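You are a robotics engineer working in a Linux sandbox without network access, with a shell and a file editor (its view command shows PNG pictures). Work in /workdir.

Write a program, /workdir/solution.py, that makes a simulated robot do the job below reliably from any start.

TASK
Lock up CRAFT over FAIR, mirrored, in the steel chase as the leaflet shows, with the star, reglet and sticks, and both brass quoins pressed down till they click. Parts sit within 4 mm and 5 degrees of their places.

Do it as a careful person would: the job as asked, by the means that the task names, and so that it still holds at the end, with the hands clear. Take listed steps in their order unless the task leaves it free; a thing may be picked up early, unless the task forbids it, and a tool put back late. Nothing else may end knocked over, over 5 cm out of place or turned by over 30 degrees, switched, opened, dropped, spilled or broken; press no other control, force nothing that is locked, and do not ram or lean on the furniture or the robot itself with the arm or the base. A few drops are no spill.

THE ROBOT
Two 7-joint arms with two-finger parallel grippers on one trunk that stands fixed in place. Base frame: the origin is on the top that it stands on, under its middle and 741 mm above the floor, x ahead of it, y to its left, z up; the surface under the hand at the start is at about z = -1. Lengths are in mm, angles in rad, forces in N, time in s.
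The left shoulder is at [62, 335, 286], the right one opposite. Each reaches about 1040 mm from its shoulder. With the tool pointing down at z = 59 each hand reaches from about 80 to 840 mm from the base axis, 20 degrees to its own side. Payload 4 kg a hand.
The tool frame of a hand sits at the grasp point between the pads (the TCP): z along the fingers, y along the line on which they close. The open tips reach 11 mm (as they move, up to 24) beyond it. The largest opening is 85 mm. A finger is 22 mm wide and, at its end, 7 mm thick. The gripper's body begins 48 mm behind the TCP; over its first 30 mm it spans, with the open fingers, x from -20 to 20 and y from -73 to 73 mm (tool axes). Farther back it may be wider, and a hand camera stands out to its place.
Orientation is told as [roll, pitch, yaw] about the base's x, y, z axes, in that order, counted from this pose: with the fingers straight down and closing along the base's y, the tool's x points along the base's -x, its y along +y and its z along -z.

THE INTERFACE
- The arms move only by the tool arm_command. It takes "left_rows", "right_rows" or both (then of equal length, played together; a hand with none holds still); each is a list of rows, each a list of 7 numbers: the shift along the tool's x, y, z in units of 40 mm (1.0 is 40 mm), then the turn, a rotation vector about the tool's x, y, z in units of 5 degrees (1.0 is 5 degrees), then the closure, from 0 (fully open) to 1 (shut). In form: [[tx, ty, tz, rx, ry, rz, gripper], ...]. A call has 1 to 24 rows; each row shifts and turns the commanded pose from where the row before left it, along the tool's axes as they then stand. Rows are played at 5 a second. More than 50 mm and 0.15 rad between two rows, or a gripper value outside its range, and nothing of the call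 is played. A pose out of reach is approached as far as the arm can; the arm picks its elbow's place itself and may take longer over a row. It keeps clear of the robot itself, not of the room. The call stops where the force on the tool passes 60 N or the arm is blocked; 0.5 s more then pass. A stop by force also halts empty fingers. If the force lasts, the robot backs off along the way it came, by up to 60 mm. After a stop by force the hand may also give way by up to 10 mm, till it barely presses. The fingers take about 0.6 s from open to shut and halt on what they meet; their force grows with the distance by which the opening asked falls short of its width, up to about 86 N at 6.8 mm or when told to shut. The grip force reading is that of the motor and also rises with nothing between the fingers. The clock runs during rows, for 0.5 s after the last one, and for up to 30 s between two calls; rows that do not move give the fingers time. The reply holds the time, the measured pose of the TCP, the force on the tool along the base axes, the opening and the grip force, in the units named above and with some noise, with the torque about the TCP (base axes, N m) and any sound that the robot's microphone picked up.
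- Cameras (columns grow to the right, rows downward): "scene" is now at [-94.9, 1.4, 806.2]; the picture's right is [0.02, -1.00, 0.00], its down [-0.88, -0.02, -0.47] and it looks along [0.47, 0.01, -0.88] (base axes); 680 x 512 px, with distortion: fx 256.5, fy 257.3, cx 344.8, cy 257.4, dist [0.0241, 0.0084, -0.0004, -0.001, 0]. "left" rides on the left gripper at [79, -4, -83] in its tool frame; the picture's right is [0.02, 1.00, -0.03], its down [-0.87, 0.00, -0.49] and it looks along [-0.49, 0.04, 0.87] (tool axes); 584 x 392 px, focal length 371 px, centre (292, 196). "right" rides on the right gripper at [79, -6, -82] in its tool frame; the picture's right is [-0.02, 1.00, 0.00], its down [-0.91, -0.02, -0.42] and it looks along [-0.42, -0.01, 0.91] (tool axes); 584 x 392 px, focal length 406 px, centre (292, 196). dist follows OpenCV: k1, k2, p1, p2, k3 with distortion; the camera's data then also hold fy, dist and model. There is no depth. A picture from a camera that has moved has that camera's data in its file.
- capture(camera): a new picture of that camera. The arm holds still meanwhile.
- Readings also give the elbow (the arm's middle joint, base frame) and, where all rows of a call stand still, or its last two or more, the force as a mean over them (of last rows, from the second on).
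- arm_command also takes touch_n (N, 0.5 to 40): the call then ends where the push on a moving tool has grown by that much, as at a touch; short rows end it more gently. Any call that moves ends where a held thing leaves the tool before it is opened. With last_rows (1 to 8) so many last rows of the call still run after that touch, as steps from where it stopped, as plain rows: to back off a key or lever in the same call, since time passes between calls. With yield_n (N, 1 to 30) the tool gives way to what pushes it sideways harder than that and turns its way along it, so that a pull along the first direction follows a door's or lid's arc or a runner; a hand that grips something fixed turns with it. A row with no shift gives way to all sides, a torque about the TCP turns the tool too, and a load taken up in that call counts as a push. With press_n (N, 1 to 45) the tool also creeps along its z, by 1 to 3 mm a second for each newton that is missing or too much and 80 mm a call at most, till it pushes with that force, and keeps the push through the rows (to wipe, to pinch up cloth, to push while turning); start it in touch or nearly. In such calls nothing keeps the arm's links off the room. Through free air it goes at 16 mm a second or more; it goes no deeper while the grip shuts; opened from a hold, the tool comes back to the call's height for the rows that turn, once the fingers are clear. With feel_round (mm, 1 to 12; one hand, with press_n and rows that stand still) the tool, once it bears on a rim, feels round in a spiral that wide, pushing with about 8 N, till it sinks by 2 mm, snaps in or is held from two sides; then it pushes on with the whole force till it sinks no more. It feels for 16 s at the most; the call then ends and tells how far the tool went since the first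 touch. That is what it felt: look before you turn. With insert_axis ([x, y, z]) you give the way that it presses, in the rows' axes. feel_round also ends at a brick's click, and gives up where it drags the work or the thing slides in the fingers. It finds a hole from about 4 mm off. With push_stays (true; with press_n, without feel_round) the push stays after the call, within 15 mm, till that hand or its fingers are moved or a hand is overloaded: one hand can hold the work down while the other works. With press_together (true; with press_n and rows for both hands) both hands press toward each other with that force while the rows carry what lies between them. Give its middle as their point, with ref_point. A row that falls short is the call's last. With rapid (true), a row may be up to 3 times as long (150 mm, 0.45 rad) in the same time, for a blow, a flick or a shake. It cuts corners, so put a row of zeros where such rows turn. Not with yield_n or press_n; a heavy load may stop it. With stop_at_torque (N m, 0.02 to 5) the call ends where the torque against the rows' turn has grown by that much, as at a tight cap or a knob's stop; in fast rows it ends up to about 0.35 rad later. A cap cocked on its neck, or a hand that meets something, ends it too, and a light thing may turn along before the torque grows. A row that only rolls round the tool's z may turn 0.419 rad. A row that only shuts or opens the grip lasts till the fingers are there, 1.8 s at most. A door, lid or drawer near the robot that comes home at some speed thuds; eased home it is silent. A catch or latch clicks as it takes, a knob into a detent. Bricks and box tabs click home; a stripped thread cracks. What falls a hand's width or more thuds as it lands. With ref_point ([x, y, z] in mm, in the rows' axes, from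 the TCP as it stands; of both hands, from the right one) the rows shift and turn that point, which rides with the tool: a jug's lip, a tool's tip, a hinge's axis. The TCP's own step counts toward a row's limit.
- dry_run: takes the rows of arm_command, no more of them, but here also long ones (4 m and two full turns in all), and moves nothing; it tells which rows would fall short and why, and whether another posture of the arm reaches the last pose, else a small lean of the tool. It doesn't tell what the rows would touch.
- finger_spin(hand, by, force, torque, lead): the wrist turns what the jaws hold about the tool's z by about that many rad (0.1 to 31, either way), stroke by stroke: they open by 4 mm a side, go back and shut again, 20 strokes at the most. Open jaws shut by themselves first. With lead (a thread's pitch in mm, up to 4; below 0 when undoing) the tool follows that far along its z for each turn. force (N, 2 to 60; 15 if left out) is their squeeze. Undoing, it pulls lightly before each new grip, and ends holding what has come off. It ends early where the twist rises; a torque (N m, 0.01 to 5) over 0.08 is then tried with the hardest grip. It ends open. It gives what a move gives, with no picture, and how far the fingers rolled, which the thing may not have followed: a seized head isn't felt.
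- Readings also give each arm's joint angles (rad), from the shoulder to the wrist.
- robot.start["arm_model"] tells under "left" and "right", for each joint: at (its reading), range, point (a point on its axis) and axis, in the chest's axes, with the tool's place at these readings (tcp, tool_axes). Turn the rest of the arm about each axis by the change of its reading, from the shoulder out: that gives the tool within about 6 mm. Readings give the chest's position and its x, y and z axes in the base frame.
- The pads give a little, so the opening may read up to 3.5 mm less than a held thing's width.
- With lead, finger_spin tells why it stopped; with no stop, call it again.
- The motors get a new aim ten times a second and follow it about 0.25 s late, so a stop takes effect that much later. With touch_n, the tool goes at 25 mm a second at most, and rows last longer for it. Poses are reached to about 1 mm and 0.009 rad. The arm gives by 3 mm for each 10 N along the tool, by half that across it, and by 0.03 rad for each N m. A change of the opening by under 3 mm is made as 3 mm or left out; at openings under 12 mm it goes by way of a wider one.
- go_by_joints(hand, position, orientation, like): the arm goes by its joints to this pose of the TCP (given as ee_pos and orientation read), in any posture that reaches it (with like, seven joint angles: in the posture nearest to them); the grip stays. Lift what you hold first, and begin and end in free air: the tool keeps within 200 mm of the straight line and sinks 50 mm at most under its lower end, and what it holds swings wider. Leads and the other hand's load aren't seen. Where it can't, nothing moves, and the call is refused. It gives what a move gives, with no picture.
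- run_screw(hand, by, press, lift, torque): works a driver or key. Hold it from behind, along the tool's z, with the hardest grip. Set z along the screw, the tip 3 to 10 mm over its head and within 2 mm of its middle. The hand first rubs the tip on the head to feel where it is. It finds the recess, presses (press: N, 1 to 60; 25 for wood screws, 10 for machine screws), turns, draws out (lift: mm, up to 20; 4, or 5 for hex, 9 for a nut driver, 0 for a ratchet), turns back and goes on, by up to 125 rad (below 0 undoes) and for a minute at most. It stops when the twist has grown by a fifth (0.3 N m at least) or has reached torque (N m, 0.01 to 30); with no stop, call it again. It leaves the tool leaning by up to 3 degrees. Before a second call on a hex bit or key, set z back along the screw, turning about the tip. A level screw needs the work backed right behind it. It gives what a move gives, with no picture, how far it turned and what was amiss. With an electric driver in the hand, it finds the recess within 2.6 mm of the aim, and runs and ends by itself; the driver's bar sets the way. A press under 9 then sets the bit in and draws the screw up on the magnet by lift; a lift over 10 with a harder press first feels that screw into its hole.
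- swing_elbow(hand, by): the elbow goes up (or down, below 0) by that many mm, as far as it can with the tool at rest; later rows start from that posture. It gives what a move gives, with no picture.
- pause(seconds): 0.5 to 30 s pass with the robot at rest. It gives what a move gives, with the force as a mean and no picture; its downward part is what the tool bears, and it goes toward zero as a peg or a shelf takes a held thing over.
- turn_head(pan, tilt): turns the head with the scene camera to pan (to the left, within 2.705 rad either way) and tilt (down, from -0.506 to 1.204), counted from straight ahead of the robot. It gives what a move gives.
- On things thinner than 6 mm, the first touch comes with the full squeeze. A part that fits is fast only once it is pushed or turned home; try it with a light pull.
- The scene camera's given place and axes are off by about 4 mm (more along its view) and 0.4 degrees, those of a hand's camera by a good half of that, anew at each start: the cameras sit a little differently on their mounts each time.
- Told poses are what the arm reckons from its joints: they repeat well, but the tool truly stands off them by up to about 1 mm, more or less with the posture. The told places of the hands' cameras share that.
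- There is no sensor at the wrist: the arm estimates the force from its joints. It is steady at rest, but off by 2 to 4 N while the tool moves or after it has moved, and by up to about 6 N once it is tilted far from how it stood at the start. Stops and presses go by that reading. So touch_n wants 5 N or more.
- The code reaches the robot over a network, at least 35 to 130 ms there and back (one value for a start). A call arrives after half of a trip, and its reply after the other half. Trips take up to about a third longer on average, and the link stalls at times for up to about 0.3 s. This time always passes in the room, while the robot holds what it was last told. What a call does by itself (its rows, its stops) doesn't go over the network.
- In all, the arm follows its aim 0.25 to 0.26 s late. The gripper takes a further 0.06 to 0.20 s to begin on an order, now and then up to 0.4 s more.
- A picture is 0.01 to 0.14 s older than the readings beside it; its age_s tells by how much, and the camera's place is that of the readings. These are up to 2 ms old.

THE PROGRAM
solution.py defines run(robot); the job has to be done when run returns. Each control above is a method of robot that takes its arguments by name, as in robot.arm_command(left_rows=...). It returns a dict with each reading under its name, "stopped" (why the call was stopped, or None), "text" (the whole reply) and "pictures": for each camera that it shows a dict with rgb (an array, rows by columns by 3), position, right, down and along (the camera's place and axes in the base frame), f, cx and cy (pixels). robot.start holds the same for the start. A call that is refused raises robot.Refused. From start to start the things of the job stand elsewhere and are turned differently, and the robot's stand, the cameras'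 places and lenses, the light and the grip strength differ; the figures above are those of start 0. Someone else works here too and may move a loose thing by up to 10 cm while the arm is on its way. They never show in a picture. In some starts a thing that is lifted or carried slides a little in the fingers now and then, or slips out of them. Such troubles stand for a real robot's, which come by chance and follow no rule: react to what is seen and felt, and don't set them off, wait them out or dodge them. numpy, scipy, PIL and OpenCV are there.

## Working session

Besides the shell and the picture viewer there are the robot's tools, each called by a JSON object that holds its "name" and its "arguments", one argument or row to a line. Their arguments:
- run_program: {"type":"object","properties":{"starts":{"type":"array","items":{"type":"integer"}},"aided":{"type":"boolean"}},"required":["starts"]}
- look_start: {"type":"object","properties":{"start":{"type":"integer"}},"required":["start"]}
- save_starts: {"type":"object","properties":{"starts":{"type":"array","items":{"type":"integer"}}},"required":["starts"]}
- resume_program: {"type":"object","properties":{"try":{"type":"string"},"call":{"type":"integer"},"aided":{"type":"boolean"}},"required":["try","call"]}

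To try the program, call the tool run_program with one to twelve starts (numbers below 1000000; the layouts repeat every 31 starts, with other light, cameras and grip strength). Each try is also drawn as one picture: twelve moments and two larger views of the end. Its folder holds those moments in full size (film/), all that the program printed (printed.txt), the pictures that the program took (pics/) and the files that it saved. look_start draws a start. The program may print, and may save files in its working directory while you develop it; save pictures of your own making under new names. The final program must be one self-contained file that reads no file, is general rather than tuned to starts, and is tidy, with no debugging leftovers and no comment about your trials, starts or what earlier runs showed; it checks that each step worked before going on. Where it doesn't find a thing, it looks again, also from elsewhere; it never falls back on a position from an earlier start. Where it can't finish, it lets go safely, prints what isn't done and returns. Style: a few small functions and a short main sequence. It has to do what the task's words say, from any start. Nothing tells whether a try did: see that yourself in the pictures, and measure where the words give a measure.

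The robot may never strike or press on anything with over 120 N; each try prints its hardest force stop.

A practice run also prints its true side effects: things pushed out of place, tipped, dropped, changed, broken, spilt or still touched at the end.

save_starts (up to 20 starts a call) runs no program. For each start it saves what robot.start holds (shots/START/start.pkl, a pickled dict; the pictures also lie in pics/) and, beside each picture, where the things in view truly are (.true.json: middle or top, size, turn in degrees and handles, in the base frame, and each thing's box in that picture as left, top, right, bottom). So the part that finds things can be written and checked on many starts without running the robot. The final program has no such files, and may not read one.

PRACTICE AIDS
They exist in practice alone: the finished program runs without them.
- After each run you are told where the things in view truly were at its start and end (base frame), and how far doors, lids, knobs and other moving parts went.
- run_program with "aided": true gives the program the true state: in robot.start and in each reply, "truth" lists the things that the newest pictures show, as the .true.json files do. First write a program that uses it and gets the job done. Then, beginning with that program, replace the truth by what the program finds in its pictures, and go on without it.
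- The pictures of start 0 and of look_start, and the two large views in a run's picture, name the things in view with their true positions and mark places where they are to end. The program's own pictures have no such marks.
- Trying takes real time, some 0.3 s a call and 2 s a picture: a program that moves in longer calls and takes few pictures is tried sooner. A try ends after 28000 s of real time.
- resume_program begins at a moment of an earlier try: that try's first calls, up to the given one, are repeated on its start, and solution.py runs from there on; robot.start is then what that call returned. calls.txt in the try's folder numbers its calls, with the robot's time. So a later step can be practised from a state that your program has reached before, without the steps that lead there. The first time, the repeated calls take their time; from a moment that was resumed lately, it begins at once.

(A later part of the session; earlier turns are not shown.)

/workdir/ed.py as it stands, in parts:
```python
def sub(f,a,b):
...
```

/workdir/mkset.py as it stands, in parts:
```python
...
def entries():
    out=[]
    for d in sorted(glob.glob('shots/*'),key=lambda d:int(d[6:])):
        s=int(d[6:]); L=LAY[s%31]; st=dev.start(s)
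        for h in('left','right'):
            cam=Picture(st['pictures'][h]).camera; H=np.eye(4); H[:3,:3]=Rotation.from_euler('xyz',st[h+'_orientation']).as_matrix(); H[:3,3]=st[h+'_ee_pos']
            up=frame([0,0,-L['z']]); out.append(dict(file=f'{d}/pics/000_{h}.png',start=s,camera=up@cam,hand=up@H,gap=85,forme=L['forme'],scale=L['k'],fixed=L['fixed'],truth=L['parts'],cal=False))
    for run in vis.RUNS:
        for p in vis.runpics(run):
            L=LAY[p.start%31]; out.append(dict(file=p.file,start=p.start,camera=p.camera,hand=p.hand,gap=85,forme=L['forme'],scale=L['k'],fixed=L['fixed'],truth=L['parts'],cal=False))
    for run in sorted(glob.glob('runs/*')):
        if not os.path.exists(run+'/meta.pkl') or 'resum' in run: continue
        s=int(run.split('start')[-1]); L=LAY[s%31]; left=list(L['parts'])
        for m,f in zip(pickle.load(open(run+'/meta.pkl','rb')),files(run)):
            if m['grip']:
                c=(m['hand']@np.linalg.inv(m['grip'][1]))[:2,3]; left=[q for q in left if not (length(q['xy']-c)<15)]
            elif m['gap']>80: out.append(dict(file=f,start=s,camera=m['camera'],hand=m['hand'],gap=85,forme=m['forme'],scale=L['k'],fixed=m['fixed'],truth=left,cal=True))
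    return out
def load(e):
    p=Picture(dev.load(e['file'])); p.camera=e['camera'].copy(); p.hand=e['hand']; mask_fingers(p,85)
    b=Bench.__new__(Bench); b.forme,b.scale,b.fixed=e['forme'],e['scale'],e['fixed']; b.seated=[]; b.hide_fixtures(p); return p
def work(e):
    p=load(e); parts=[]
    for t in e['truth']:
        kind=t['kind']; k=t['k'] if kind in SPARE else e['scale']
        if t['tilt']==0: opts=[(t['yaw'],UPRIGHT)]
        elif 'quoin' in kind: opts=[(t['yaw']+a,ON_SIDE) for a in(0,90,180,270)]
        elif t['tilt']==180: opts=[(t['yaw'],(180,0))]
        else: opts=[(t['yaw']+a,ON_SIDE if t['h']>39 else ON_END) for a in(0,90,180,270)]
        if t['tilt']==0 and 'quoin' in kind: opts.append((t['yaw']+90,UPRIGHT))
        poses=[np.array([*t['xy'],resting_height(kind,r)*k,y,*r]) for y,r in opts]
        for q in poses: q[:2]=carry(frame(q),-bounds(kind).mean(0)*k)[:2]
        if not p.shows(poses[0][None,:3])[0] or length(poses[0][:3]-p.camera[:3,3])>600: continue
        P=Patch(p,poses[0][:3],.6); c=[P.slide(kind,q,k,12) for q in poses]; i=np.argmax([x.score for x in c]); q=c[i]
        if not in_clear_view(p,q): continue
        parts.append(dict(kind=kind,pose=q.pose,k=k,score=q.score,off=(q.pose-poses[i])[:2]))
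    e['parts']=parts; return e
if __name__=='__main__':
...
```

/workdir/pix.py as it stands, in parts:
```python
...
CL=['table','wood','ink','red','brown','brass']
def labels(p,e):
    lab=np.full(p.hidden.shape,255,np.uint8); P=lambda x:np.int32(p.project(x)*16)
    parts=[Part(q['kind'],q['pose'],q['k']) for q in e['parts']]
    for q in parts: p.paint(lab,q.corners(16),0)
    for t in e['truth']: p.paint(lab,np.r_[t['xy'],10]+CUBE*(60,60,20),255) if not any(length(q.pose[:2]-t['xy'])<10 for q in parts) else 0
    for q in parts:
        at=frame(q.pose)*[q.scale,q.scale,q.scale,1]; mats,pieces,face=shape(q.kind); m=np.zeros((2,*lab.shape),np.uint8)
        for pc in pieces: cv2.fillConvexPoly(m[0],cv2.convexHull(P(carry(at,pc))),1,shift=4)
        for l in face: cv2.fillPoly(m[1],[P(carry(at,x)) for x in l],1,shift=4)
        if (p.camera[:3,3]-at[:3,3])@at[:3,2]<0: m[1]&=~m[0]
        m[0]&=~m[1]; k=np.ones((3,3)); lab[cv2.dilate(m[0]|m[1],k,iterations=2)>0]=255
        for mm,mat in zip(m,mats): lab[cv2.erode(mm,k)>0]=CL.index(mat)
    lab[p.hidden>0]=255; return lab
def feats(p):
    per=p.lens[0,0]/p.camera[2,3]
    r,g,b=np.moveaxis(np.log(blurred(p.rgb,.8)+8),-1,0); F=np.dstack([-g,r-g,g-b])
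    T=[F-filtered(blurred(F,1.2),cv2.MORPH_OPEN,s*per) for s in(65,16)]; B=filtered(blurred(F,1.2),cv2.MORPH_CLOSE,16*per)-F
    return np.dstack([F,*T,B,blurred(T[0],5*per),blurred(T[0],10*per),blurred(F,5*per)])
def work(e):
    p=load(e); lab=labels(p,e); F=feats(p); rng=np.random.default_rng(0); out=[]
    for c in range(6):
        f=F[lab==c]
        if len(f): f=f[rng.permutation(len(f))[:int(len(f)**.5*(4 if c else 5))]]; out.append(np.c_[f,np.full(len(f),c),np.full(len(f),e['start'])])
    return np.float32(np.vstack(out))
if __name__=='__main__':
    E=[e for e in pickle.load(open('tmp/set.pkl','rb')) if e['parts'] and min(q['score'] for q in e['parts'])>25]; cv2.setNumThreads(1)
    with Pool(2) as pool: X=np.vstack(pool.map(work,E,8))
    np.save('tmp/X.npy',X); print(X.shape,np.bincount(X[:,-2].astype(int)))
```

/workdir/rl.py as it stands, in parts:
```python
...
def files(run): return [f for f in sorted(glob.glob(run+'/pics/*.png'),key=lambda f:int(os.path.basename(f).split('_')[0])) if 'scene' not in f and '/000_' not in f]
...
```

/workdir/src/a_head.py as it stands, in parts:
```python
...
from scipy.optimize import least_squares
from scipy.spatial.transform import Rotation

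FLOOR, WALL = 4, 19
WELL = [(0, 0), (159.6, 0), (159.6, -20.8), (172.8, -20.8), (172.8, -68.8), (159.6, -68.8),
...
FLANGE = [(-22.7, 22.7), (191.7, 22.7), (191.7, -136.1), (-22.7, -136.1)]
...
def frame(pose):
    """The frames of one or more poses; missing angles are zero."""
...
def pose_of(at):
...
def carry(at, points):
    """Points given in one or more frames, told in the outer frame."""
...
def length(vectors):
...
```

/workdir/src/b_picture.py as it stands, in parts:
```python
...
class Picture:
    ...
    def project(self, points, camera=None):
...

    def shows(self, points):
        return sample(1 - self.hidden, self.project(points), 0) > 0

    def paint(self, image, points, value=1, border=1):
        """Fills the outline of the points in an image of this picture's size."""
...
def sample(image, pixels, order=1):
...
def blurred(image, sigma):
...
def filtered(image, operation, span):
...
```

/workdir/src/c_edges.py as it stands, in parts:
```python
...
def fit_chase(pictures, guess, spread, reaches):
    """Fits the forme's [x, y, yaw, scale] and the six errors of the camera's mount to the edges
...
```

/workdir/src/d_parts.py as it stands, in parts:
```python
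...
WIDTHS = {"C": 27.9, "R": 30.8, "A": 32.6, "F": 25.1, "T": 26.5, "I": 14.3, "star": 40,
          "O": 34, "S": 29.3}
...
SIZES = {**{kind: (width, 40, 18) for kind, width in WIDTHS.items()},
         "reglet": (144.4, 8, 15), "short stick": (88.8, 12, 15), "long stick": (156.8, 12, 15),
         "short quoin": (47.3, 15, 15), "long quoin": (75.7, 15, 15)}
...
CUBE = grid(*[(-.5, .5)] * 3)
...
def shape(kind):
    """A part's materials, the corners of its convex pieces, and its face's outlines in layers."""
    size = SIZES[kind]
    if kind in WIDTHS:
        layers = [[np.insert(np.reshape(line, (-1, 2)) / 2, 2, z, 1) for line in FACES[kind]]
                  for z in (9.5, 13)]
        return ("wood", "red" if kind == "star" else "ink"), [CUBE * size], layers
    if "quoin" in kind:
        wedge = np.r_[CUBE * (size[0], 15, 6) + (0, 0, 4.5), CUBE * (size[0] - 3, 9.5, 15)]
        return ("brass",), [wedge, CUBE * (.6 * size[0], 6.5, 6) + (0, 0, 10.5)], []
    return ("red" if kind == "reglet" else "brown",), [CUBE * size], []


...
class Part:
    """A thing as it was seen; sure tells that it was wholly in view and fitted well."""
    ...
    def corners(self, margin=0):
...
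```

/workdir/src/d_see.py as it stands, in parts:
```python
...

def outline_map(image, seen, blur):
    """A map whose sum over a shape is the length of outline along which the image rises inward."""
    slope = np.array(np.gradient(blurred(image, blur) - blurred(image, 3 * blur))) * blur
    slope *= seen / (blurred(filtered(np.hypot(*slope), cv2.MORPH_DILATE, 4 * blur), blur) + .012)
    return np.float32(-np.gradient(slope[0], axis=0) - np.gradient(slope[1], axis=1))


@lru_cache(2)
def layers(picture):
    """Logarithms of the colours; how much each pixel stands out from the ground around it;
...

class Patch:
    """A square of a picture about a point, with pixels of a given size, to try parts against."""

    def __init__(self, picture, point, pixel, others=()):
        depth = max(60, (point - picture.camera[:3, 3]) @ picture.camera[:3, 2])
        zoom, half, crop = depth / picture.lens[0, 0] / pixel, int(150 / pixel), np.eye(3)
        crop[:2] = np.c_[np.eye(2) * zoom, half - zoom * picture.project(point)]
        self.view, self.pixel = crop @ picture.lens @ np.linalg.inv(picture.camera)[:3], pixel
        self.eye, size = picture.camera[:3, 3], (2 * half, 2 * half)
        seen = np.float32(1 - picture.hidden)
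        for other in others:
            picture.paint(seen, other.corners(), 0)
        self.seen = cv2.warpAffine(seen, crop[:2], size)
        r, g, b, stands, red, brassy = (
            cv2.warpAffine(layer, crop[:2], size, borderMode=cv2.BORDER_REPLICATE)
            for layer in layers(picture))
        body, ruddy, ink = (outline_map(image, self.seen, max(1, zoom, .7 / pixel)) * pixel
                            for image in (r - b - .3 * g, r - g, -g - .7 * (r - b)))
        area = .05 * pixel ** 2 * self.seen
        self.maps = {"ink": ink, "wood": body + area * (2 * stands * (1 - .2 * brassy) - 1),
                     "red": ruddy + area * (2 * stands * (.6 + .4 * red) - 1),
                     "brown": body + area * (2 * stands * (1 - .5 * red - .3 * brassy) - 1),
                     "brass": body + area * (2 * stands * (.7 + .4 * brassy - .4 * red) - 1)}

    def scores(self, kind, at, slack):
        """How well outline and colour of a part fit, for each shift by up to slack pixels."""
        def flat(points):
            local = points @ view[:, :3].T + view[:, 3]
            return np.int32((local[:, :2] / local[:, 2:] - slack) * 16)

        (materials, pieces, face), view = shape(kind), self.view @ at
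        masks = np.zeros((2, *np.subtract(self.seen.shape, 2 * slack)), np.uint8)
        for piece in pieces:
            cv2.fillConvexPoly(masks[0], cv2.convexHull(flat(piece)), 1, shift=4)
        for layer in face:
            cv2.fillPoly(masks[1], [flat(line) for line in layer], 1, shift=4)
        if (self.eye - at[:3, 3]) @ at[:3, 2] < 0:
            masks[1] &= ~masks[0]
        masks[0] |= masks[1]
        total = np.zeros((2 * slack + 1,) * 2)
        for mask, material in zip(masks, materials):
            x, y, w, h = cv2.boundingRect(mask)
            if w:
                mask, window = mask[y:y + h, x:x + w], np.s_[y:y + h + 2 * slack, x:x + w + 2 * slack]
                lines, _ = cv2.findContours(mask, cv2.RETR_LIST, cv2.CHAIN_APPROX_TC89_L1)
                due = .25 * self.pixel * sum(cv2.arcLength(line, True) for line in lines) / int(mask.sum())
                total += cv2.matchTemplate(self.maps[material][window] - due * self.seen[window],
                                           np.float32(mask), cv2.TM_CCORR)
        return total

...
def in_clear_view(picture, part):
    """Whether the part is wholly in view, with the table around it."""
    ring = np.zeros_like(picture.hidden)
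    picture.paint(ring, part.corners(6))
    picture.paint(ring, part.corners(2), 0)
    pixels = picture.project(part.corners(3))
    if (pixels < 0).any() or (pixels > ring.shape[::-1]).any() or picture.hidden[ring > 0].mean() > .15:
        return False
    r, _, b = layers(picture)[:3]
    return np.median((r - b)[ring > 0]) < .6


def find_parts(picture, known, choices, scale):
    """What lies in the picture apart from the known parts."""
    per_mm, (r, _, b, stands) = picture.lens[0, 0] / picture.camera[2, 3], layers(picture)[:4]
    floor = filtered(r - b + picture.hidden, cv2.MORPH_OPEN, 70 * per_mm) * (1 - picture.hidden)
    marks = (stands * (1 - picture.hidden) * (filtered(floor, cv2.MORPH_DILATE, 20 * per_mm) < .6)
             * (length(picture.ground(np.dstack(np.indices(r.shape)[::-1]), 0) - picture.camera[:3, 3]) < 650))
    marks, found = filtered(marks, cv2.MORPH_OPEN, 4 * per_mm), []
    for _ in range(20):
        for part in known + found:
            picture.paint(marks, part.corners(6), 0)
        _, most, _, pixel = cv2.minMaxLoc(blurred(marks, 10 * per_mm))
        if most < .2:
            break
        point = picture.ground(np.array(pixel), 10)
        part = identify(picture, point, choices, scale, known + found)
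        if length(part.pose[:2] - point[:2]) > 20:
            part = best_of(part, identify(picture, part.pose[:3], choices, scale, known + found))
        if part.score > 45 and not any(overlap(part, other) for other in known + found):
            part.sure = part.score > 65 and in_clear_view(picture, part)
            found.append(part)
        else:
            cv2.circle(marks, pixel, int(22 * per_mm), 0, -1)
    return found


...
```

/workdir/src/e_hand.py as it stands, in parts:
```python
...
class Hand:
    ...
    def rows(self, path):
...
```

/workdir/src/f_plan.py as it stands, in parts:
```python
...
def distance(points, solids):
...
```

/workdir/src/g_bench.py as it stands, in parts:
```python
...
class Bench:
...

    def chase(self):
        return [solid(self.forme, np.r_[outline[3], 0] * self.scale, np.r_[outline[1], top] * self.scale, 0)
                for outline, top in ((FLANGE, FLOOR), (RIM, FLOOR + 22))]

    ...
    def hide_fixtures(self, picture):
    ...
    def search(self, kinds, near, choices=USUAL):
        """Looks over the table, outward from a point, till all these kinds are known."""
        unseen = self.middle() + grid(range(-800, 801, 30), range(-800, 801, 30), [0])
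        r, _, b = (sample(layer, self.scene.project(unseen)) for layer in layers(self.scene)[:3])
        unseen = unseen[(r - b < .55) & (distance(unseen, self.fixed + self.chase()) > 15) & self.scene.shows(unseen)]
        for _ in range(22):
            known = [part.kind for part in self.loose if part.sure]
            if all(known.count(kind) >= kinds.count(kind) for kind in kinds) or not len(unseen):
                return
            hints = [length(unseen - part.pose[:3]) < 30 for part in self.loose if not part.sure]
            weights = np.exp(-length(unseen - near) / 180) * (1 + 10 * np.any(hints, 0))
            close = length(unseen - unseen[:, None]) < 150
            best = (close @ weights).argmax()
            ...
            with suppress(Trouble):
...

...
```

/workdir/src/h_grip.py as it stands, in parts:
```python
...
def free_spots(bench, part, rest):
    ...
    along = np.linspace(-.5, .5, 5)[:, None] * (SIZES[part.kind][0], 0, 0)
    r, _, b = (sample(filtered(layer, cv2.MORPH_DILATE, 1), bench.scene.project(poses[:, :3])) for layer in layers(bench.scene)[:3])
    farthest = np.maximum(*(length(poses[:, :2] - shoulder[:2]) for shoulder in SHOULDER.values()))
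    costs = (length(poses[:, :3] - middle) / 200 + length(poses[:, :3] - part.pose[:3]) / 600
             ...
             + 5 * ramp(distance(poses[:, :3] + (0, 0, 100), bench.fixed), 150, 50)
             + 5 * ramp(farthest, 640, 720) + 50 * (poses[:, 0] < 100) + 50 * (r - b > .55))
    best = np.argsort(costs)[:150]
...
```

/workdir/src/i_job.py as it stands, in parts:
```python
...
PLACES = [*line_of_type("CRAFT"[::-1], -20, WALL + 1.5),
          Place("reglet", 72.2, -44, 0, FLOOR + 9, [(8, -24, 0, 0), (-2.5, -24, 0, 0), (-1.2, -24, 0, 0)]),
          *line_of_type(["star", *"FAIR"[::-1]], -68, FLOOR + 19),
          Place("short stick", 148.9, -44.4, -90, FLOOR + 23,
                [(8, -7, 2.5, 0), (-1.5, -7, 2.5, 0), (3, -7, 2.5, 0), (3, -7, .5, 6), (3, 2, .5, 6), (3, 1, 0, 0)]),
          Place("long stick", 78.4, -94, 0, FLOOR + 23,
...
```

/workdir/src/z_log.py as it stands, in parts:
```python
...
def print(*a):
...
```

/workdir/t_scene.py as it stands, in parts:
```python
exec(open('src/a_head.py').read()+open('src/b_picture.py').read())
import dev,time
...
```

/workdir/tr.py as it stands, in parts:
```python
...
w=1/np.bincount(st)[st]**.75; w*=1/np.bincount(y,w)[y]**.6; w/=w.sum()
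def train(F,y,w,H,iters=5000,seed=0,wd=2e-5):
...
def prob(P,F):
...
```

```bash
cd /workdir; python3 - <<'E'
from ed import sub
s=open('src/d_see.py').read()
a=s.index('@lru_cache(2)'); b=s.index('class Patch')
s=s[:a]+'''def features(picture):
    """Each pixel's darkness, redness and yellowness: as they are, against wide and narrow
    surroundings, and as a mean nearby."""
    r, g, b = np.moveaxis(np.log(blurred(picture.rgb, .8) + 8), -1, 0)
    plain = np.dstack([4.5 - g, r - g, g - b])
    wide, narrow = (plain - filtered(blurred(plain, 1.2), cv2.MORPH_OPEN, span * picture.per_mm())
                    for span in (65, 16))
    return np.dstack([plain, wide, narrow, blurred(wide, 5 * picture.per_mm())])


@lru_cache(2)
def materials(picture):
    """For each pixel, the chances of the materials."""
    hidden = np.tanh(features(picture) @ FIRST_LAYER[:, 1:].T + FIRST_LAYER[:, 0])
    return np.float32(softmax(hidden @ SECOND_LAYER[:, 1:].T + SECOND_LAYER[:, 0], -1))


def warmth(picture):
    """High on the wooden floor, low on the table."""
    return np.log(blurred(picture.rgb, 1) + 12) @ np.float32([1, 0, -1])


'''+s[b:]
a=s.index('        r, g, b, stands, red, brassy = ('); b=s.index('    def scores')
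s=s[:a]+'''        (r, g, b), chances = (
            [cv2.warpAffine(layer, crop[:2], size, borderMode=cv2.BORDER_REPLICATE) for layer in cv2.split(image)]
            for image in (np.log(blurred(picture.rgb, .5) + 12), materials(picture)))
        body, ruddy, inky = (outline_map(image, self.seen, max(1, zoom, TUNE["blur"] / pixel)) * pixel * TUNE["edge"]
                             for image in (r - b - .3 * g, r - g, -g - .7 * (r - b)))
        area = dict(zip(MATERIALS, np.float32(chances) * self.seen * TUNE["area"] * pixel ** 2))
        standing = TUNE["any"] * sum(area.values()) - (1 + TUNE["any"]) * area["ground"]
        self.maps = {name: (ruddy if name == "red" else body) + standing + (1 - TUNE["any"]) * area[name]
                     for name in MATERIALS}
        self.maps.update(ink=inky + TUNE["face"] * (area["ink"] - area["wood"]), star=ruddy + TUNE["face"] * (area["red"] - area["wood"]))

'''+s[b:]
s=s.replace('due = .25 *','due = TUNE["edge"] * TUNE["due"] *').replace('(materials, pieces, face)','(stuffs, pieces, face)').replace('zip(masks, materials)','zip(masks, stuffs)')
s=s.replace('''    r, _, b = layers(picture)[:3]
    return np.median((r - b)[ring > 0]) < .6''','''    return np.median(warmth(picture)[ring > 0]) < .6''')
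s=s.replace('''    per_mm, (r, _, b, stands) = picture.lens[0, 0] / picture.camera[2, 3], layers(picture)[:4]
    floor = filtered(r - b + ''','''    per_mm, stands = picture.per_mm(), 1 - materials(picture)[..., 0]
    floor = filtered(warmth(picture) + ''')
s=s.replace('def outline_map','TUNE = dict(blur=.7, edge=.5, area=.1, any=.3, face=1, due=.25)\n\n\ndef outline_map')
open('src/d_see.py','w').write(s)
sub('d_parts.py','"red" if kind == "star" else "ink"','"star" if kind == "star" else "ink"')
sub('a_head.py','from scipy.spatial.transform import Rotation\n','from scipy.spatial.transform import Rotation\nfrom scipy.special import softmax\n')
sub('b_picture.py','''    def shows(self''','''    def per_mm(self):
        return self.lens[0, 0] / self.camera[2, 3]

    def shows(self''')
sub('g_bench.py','''        r, _, b = (sample(layer, self.scene.project(unseen)) for layer in layers(self.scene)[:3])
        unseen = unseen[(r - b < .55) & (distance(unseen, self.fixed + self.chase()) > 15) & self.scene.shows(unseen)]
''','''        unseen = unseen[self.on_table(unseen) & (distance(unseen, self.fixed + self.chase()) > 15)]
''')
sub('g_bench.py','''    def chase(self):''','''    def on_table(self, points):
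        return (sample(warmth(self.scene), self.scene.project(points)) < .55) & self.scene.shows(points)

    def chase(self):''')
sub('h_grip.py','''    r, _, b = (sample(filtered(layer, cv2.MORPH_DILATE, 1), bench.scene.project(poses[:, :3])) for layer in layers(bench.scene)[:3])
''','')
sub('h_grip.py','50 * (r - b > .55))','50 * ~bench.on_table(poses[:, :3]))')
# dataset: seated and held parts, broad negatives
sub('./mkset.py','''        for m,f in zip(pickle.load(open(run+'/meta.pkl','rb')),files(run)):
''','''        seated=[]; checks={}; log=open(run+'/log.txt').read()
        import re
        for n,kind,x,y,sc in re.findall(r'/(\\d+) +CHECK ([a-zA-Z ]+) \\[ *(\\S+) +(\\S+) +.*\\] (-?\\d+)',log): checks[int(n)]=kind
        for n,(m,f) in enumerate(zip(pickle.load(open(run+'/meta.pkl','rb')),files(run)),1):
            if n in checks:
                last=PLACES.index(seated[-1]) if seated else -1
                seated=seated+[pl for pl in PLACES[last+1:] if pl.kind==checks[n]][:1]
                if not(s==33 and n>80): out.append(dict(file=f,start=s,camera=m['camera'],hand=m['hand'],gap=85,forme=m['forme'],scale=L['k'],fixed=m['fixed'],truth=[],cal=True,seated=[(q.kind,q.x,q.y,q.yaw) for q in seated]))
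''')
sub('./mkset.py','b.seated=[]; b.hide_fixtures(p); return p','''b.seated=[]
    if 'seated' in e or bare: b.forme=frame([0,0,-1e6])
    b.hide_fixtures(p); return p''')
sub('./mkset.py','def load(e):','def load(e,bare=False):')
sub('./mkset.py','''    e['parts']=parts; return e''','''    if 'seated' in e:
        x,y,_,yaw=pose_of(e['forme'])[:4]; k=e['scale']; fit,share=fit_chase([p],np.r_[x,y,yaw,k,np.zeros(6)],np.r_[3,3,1.5,np.zeros(7)],(8,5,3,2)); e['forme']=frame([*fit[:2],0,fit[2]])
        for kind,x,y,yaw in e['seated']*int(share>.5):
            dx,dy={'short stick':(2.5,0),'long stick':(1,-2)}.get(kind,(.3,-.3))
            q=Part(kind,pose_of(e['forme']@frame([x*k+dx,y*k+dy,(FLOOR+SIZES[kind][2]/2)*k,yaw])),k)
            parts.append(dict(kind=kind,pose=q.pose,k=k,score=100,off=np.zeros(2)))
    e['parts']=parts; return e''')
s=open('pix.py').read()
a=s.index('def labels'); b=s.index('def work')
s=s[:a]+'''def labels(p,e):
    lab=np.full(p.hidden.shape,255,np.uint8); P=lambda x:np.int32(p.project(x)*16); k=np.ones((3,3)); inside='seated' in e
    parts=[Part(q['kind'],q['pose'],q['k']) for q in e['parts']]
    if len(e['truth'])==17 and not e['cal']: lab[:]=7
    for q in parts: p.paint(lab,q.corners(16),0) if not inside else 0
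    p.paint(lab,carry(e['forme'],np.insert(FLANGE,2,4,1)*e['scale']),6)
    for t in e['truth']: p.paint(lab,carry(frame([*t['xy'],15,t['yaw']]),CUBE*(max(70,SIZES[t['kind']][0]*1.35),70,50)),255) if not any(length(q.pose[:2]-t['xy'])<10 for q in parts) else 0
    if inside:
        for q in parts: p.paint(lab,q.corners(2),255)
    taken=np.zeros_like(lab)
    for q in sorted(parts,key=lambda q:q.kind not in WIDTHS):
        at=frame(q.pose)*[q.scale,q.scale,q.scale,1]; mats,pieces,face=shape(q.kind); m=np.zeros((2,*lab.shape),np.uint8)
        for pc in pieces: cv2.fillConvexPoly(m[0],cv2.convexHull(P(carry(at,pc[pc[:,2]>7] if inside else pc))),1,shift=4)
        for l in face: cv2.fillPoly(m[1],[P(carry(at,x)) for x in l],1,shift=4)
        if (p.camera[:3,3]-at[:3,3])@at[:3,2]<0: m[1]&=~m[0]
        m[0]&=~m[1]
        if not inside: lab[cv2.dilate(m[0]|m[1],k,iterations=2)>0]=255
        elif q.kind in WIDTHS: p.paint(taken,q.corners(.5),1)
        else: m&=~taken
        for mm,mat in zip(m,mats): lab[cv2.erode(mm,k,iterations=1+inside)>0]=CL.index(mat.replace('star','red'))
    lab[p.hidden>0]=255; return lab
'''+s[b:]
s=s.replace('p=load(e); lab=labels(p,e); F=feats(p)','p=load(e,True); lab=labels(p,e); F=features(p)').replace('for c in range(6)','for c in range(8)').replace('(4 if c else 5)','[4,4,4,4,4,4,1,1][c]').replace('np.full(len(f),c)','np.full(len(f),c*(c<6))').replace("e['start'])])","e['start']+1000*('seated' in e))])")
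open('pix.py','w').write(s)
s=open('tr.py').read()
s=s[:s.index("if __name__")]+'''if __name__=='__main__':
  F=X[:,:-2]; H=int(sys.argv[1]); best=None; w=w*np.where(st>=1000,float(sys.argv[2]),1)
  for seed in range(4):
    P=train(F,y,w,H,14000,seed,1e-4); P=[np.round(p,2) if i<2 else np.round(p,1) for i,p in enumerate(P)]; p=prob(P,F); ok=p.argmax(1)==y; L=np.average(-np.log(p[np.arange(len(p)),y]+.01),weights=w)
    print('loss %.3f'%L,*[[round(float(np.average(ok[(y==c)&m],weights=w[(y==c)&m])),3) for c in range(6)] for m in(st<1000,st>=1000)])
    if not best or L<best[0]: best=L,P
  P=best[1]; rows=lambda W,b,k:',\\n'.join('    '+str(tuple(np.round(r*k).astype(int).tolist())) for r in np.c_[b,W.T])
  open('src/d_q_net.py','w').write(f"""# A small net that tells the material of a pixel from its features; rows begin with their bias.
MATERIALS = ("ground", "wood", "ink", "red", "brown", "brass")
FIRST_LAYER = np.float32([
{rows(P[0],P[1],100)}]) / 100
SECOND_LAYER = np.float32([
{rows(P[2],P[3],10)}]) / 10


""")
'''
open('tr.py','w').write(s)
E
python3 - <<'E'
import numpy as np
X=np.load('/workdir/tmp/X.npy'); X=X[:,[0,1,2,3,4,5,6,7,8,12,13,14,21,22]]; X[:,0]+=4.5; X[::50,-1]+=1000; np.save('/workdir/tmp/X.npy',X)
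E
python3 tr.py 8 .1 | tail -1; python3 mkset.py | tail -1; python3 pix.py; python3 tr.py 10 2; cat src/d_q_net.py
```

```text
loss 0.067 [0.991, 0.961, 0.965, 0.99, 0.956, 0.966] [0.99, 0.962, 0.964, 0.992, 0.947, 0.964]
818 1837 [1.68 4.09 5.5  6.47] [ 77.34  99.7  100.   192.86]
(605809, 14) [368062  78887  72361  24585  36646  25268]
loss 0.068 [0.985, 0.964, 0.961, 0.994, 0.968, 0.967] [0.898, 0.964, 0.985, 0.991, 0.867, 1.0]
loss 0.070 [0.985, 0.965, 0.962, 0.992, 0.965, 0.964] [0.908, 0.967, 0.98, 0.992, 0.842, 1.0]
loss 0.069 [0.986, 0.968, 0.96, 0.994, 0.963, 0.964] [0.896, 0.974, 0.98, 0.991, 0.875, 1.0]
loss 0.070 [0.986, 0.966, 0.961, 0.992, 0.962, 0.966] [0.899, 0.977, 0.98, 0.991, 0.883, 1.0]
# A small net that tells the material of a pixel from its features; rows begin with their bias.
MATERIALS = ("ground", "wood", "ink", "red", "brown", "brass")
FIRST_LAYER = np.float32([
    (110, -7, 351, -27, -175, -13, -263, -144, -123, 240, -50, 360, -161),
    (-181, -108, 443, 176, 276, 823, -2554, 3, -1480, 1991, -287, -136, 2293),
    (-88, -85, -282, -54, 36, 310, 379, -170, 972, -53, -43, 359, 126),
    (-148, 31, 544, 255, -723, 1956, -665, 422, -1851, 524, 775, -2860, 941),
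    (-326, 128, 443, -40, -151, 950, -517, 7, 240, 273, 24, -597, 801),
    (-39, 40, 212, -494, -80, 1880, -2555, -27, -1903, 2978, 103, -865, 482),
    (487, 23, -405, -43, -556, 484, 257, -101, 215, 112, 635, -1442, -322),
    (-76, 8, -2, 205, -90, -29, 2093, 306, -717, -190, 199, -136, -1919),
    (123, 71, -289, 183, -37, 1701, -1000, -95, -853, 768, 62, -3392, 1268),
    (-168, -291, 70, 175, 525, -1235, -79, -273, 869, -76, -554, 1353, 558)]) / 100
SECOND_LAYER = np.float32([
    (42, 20, -23, -36, -2, 12, -3, -5, -1, 19, 10),
    (-23, 27, 10, 19, 12, -31, 5, 13, 31, 10, -6),
    (13, -34, 12, -14, 4, -15, 20, -11, -6, -2, -11),
    (3, 18, -20, 16, -18, 16, 5, -22, -15, -10, 2),
    (-35, -8, 21, -4, -21, 22, -20, 34, 6, -29, -17),
    (-3, -24, 0, 19, 25, -4, -7, -10, -14, 12, 24)]) / 10
```

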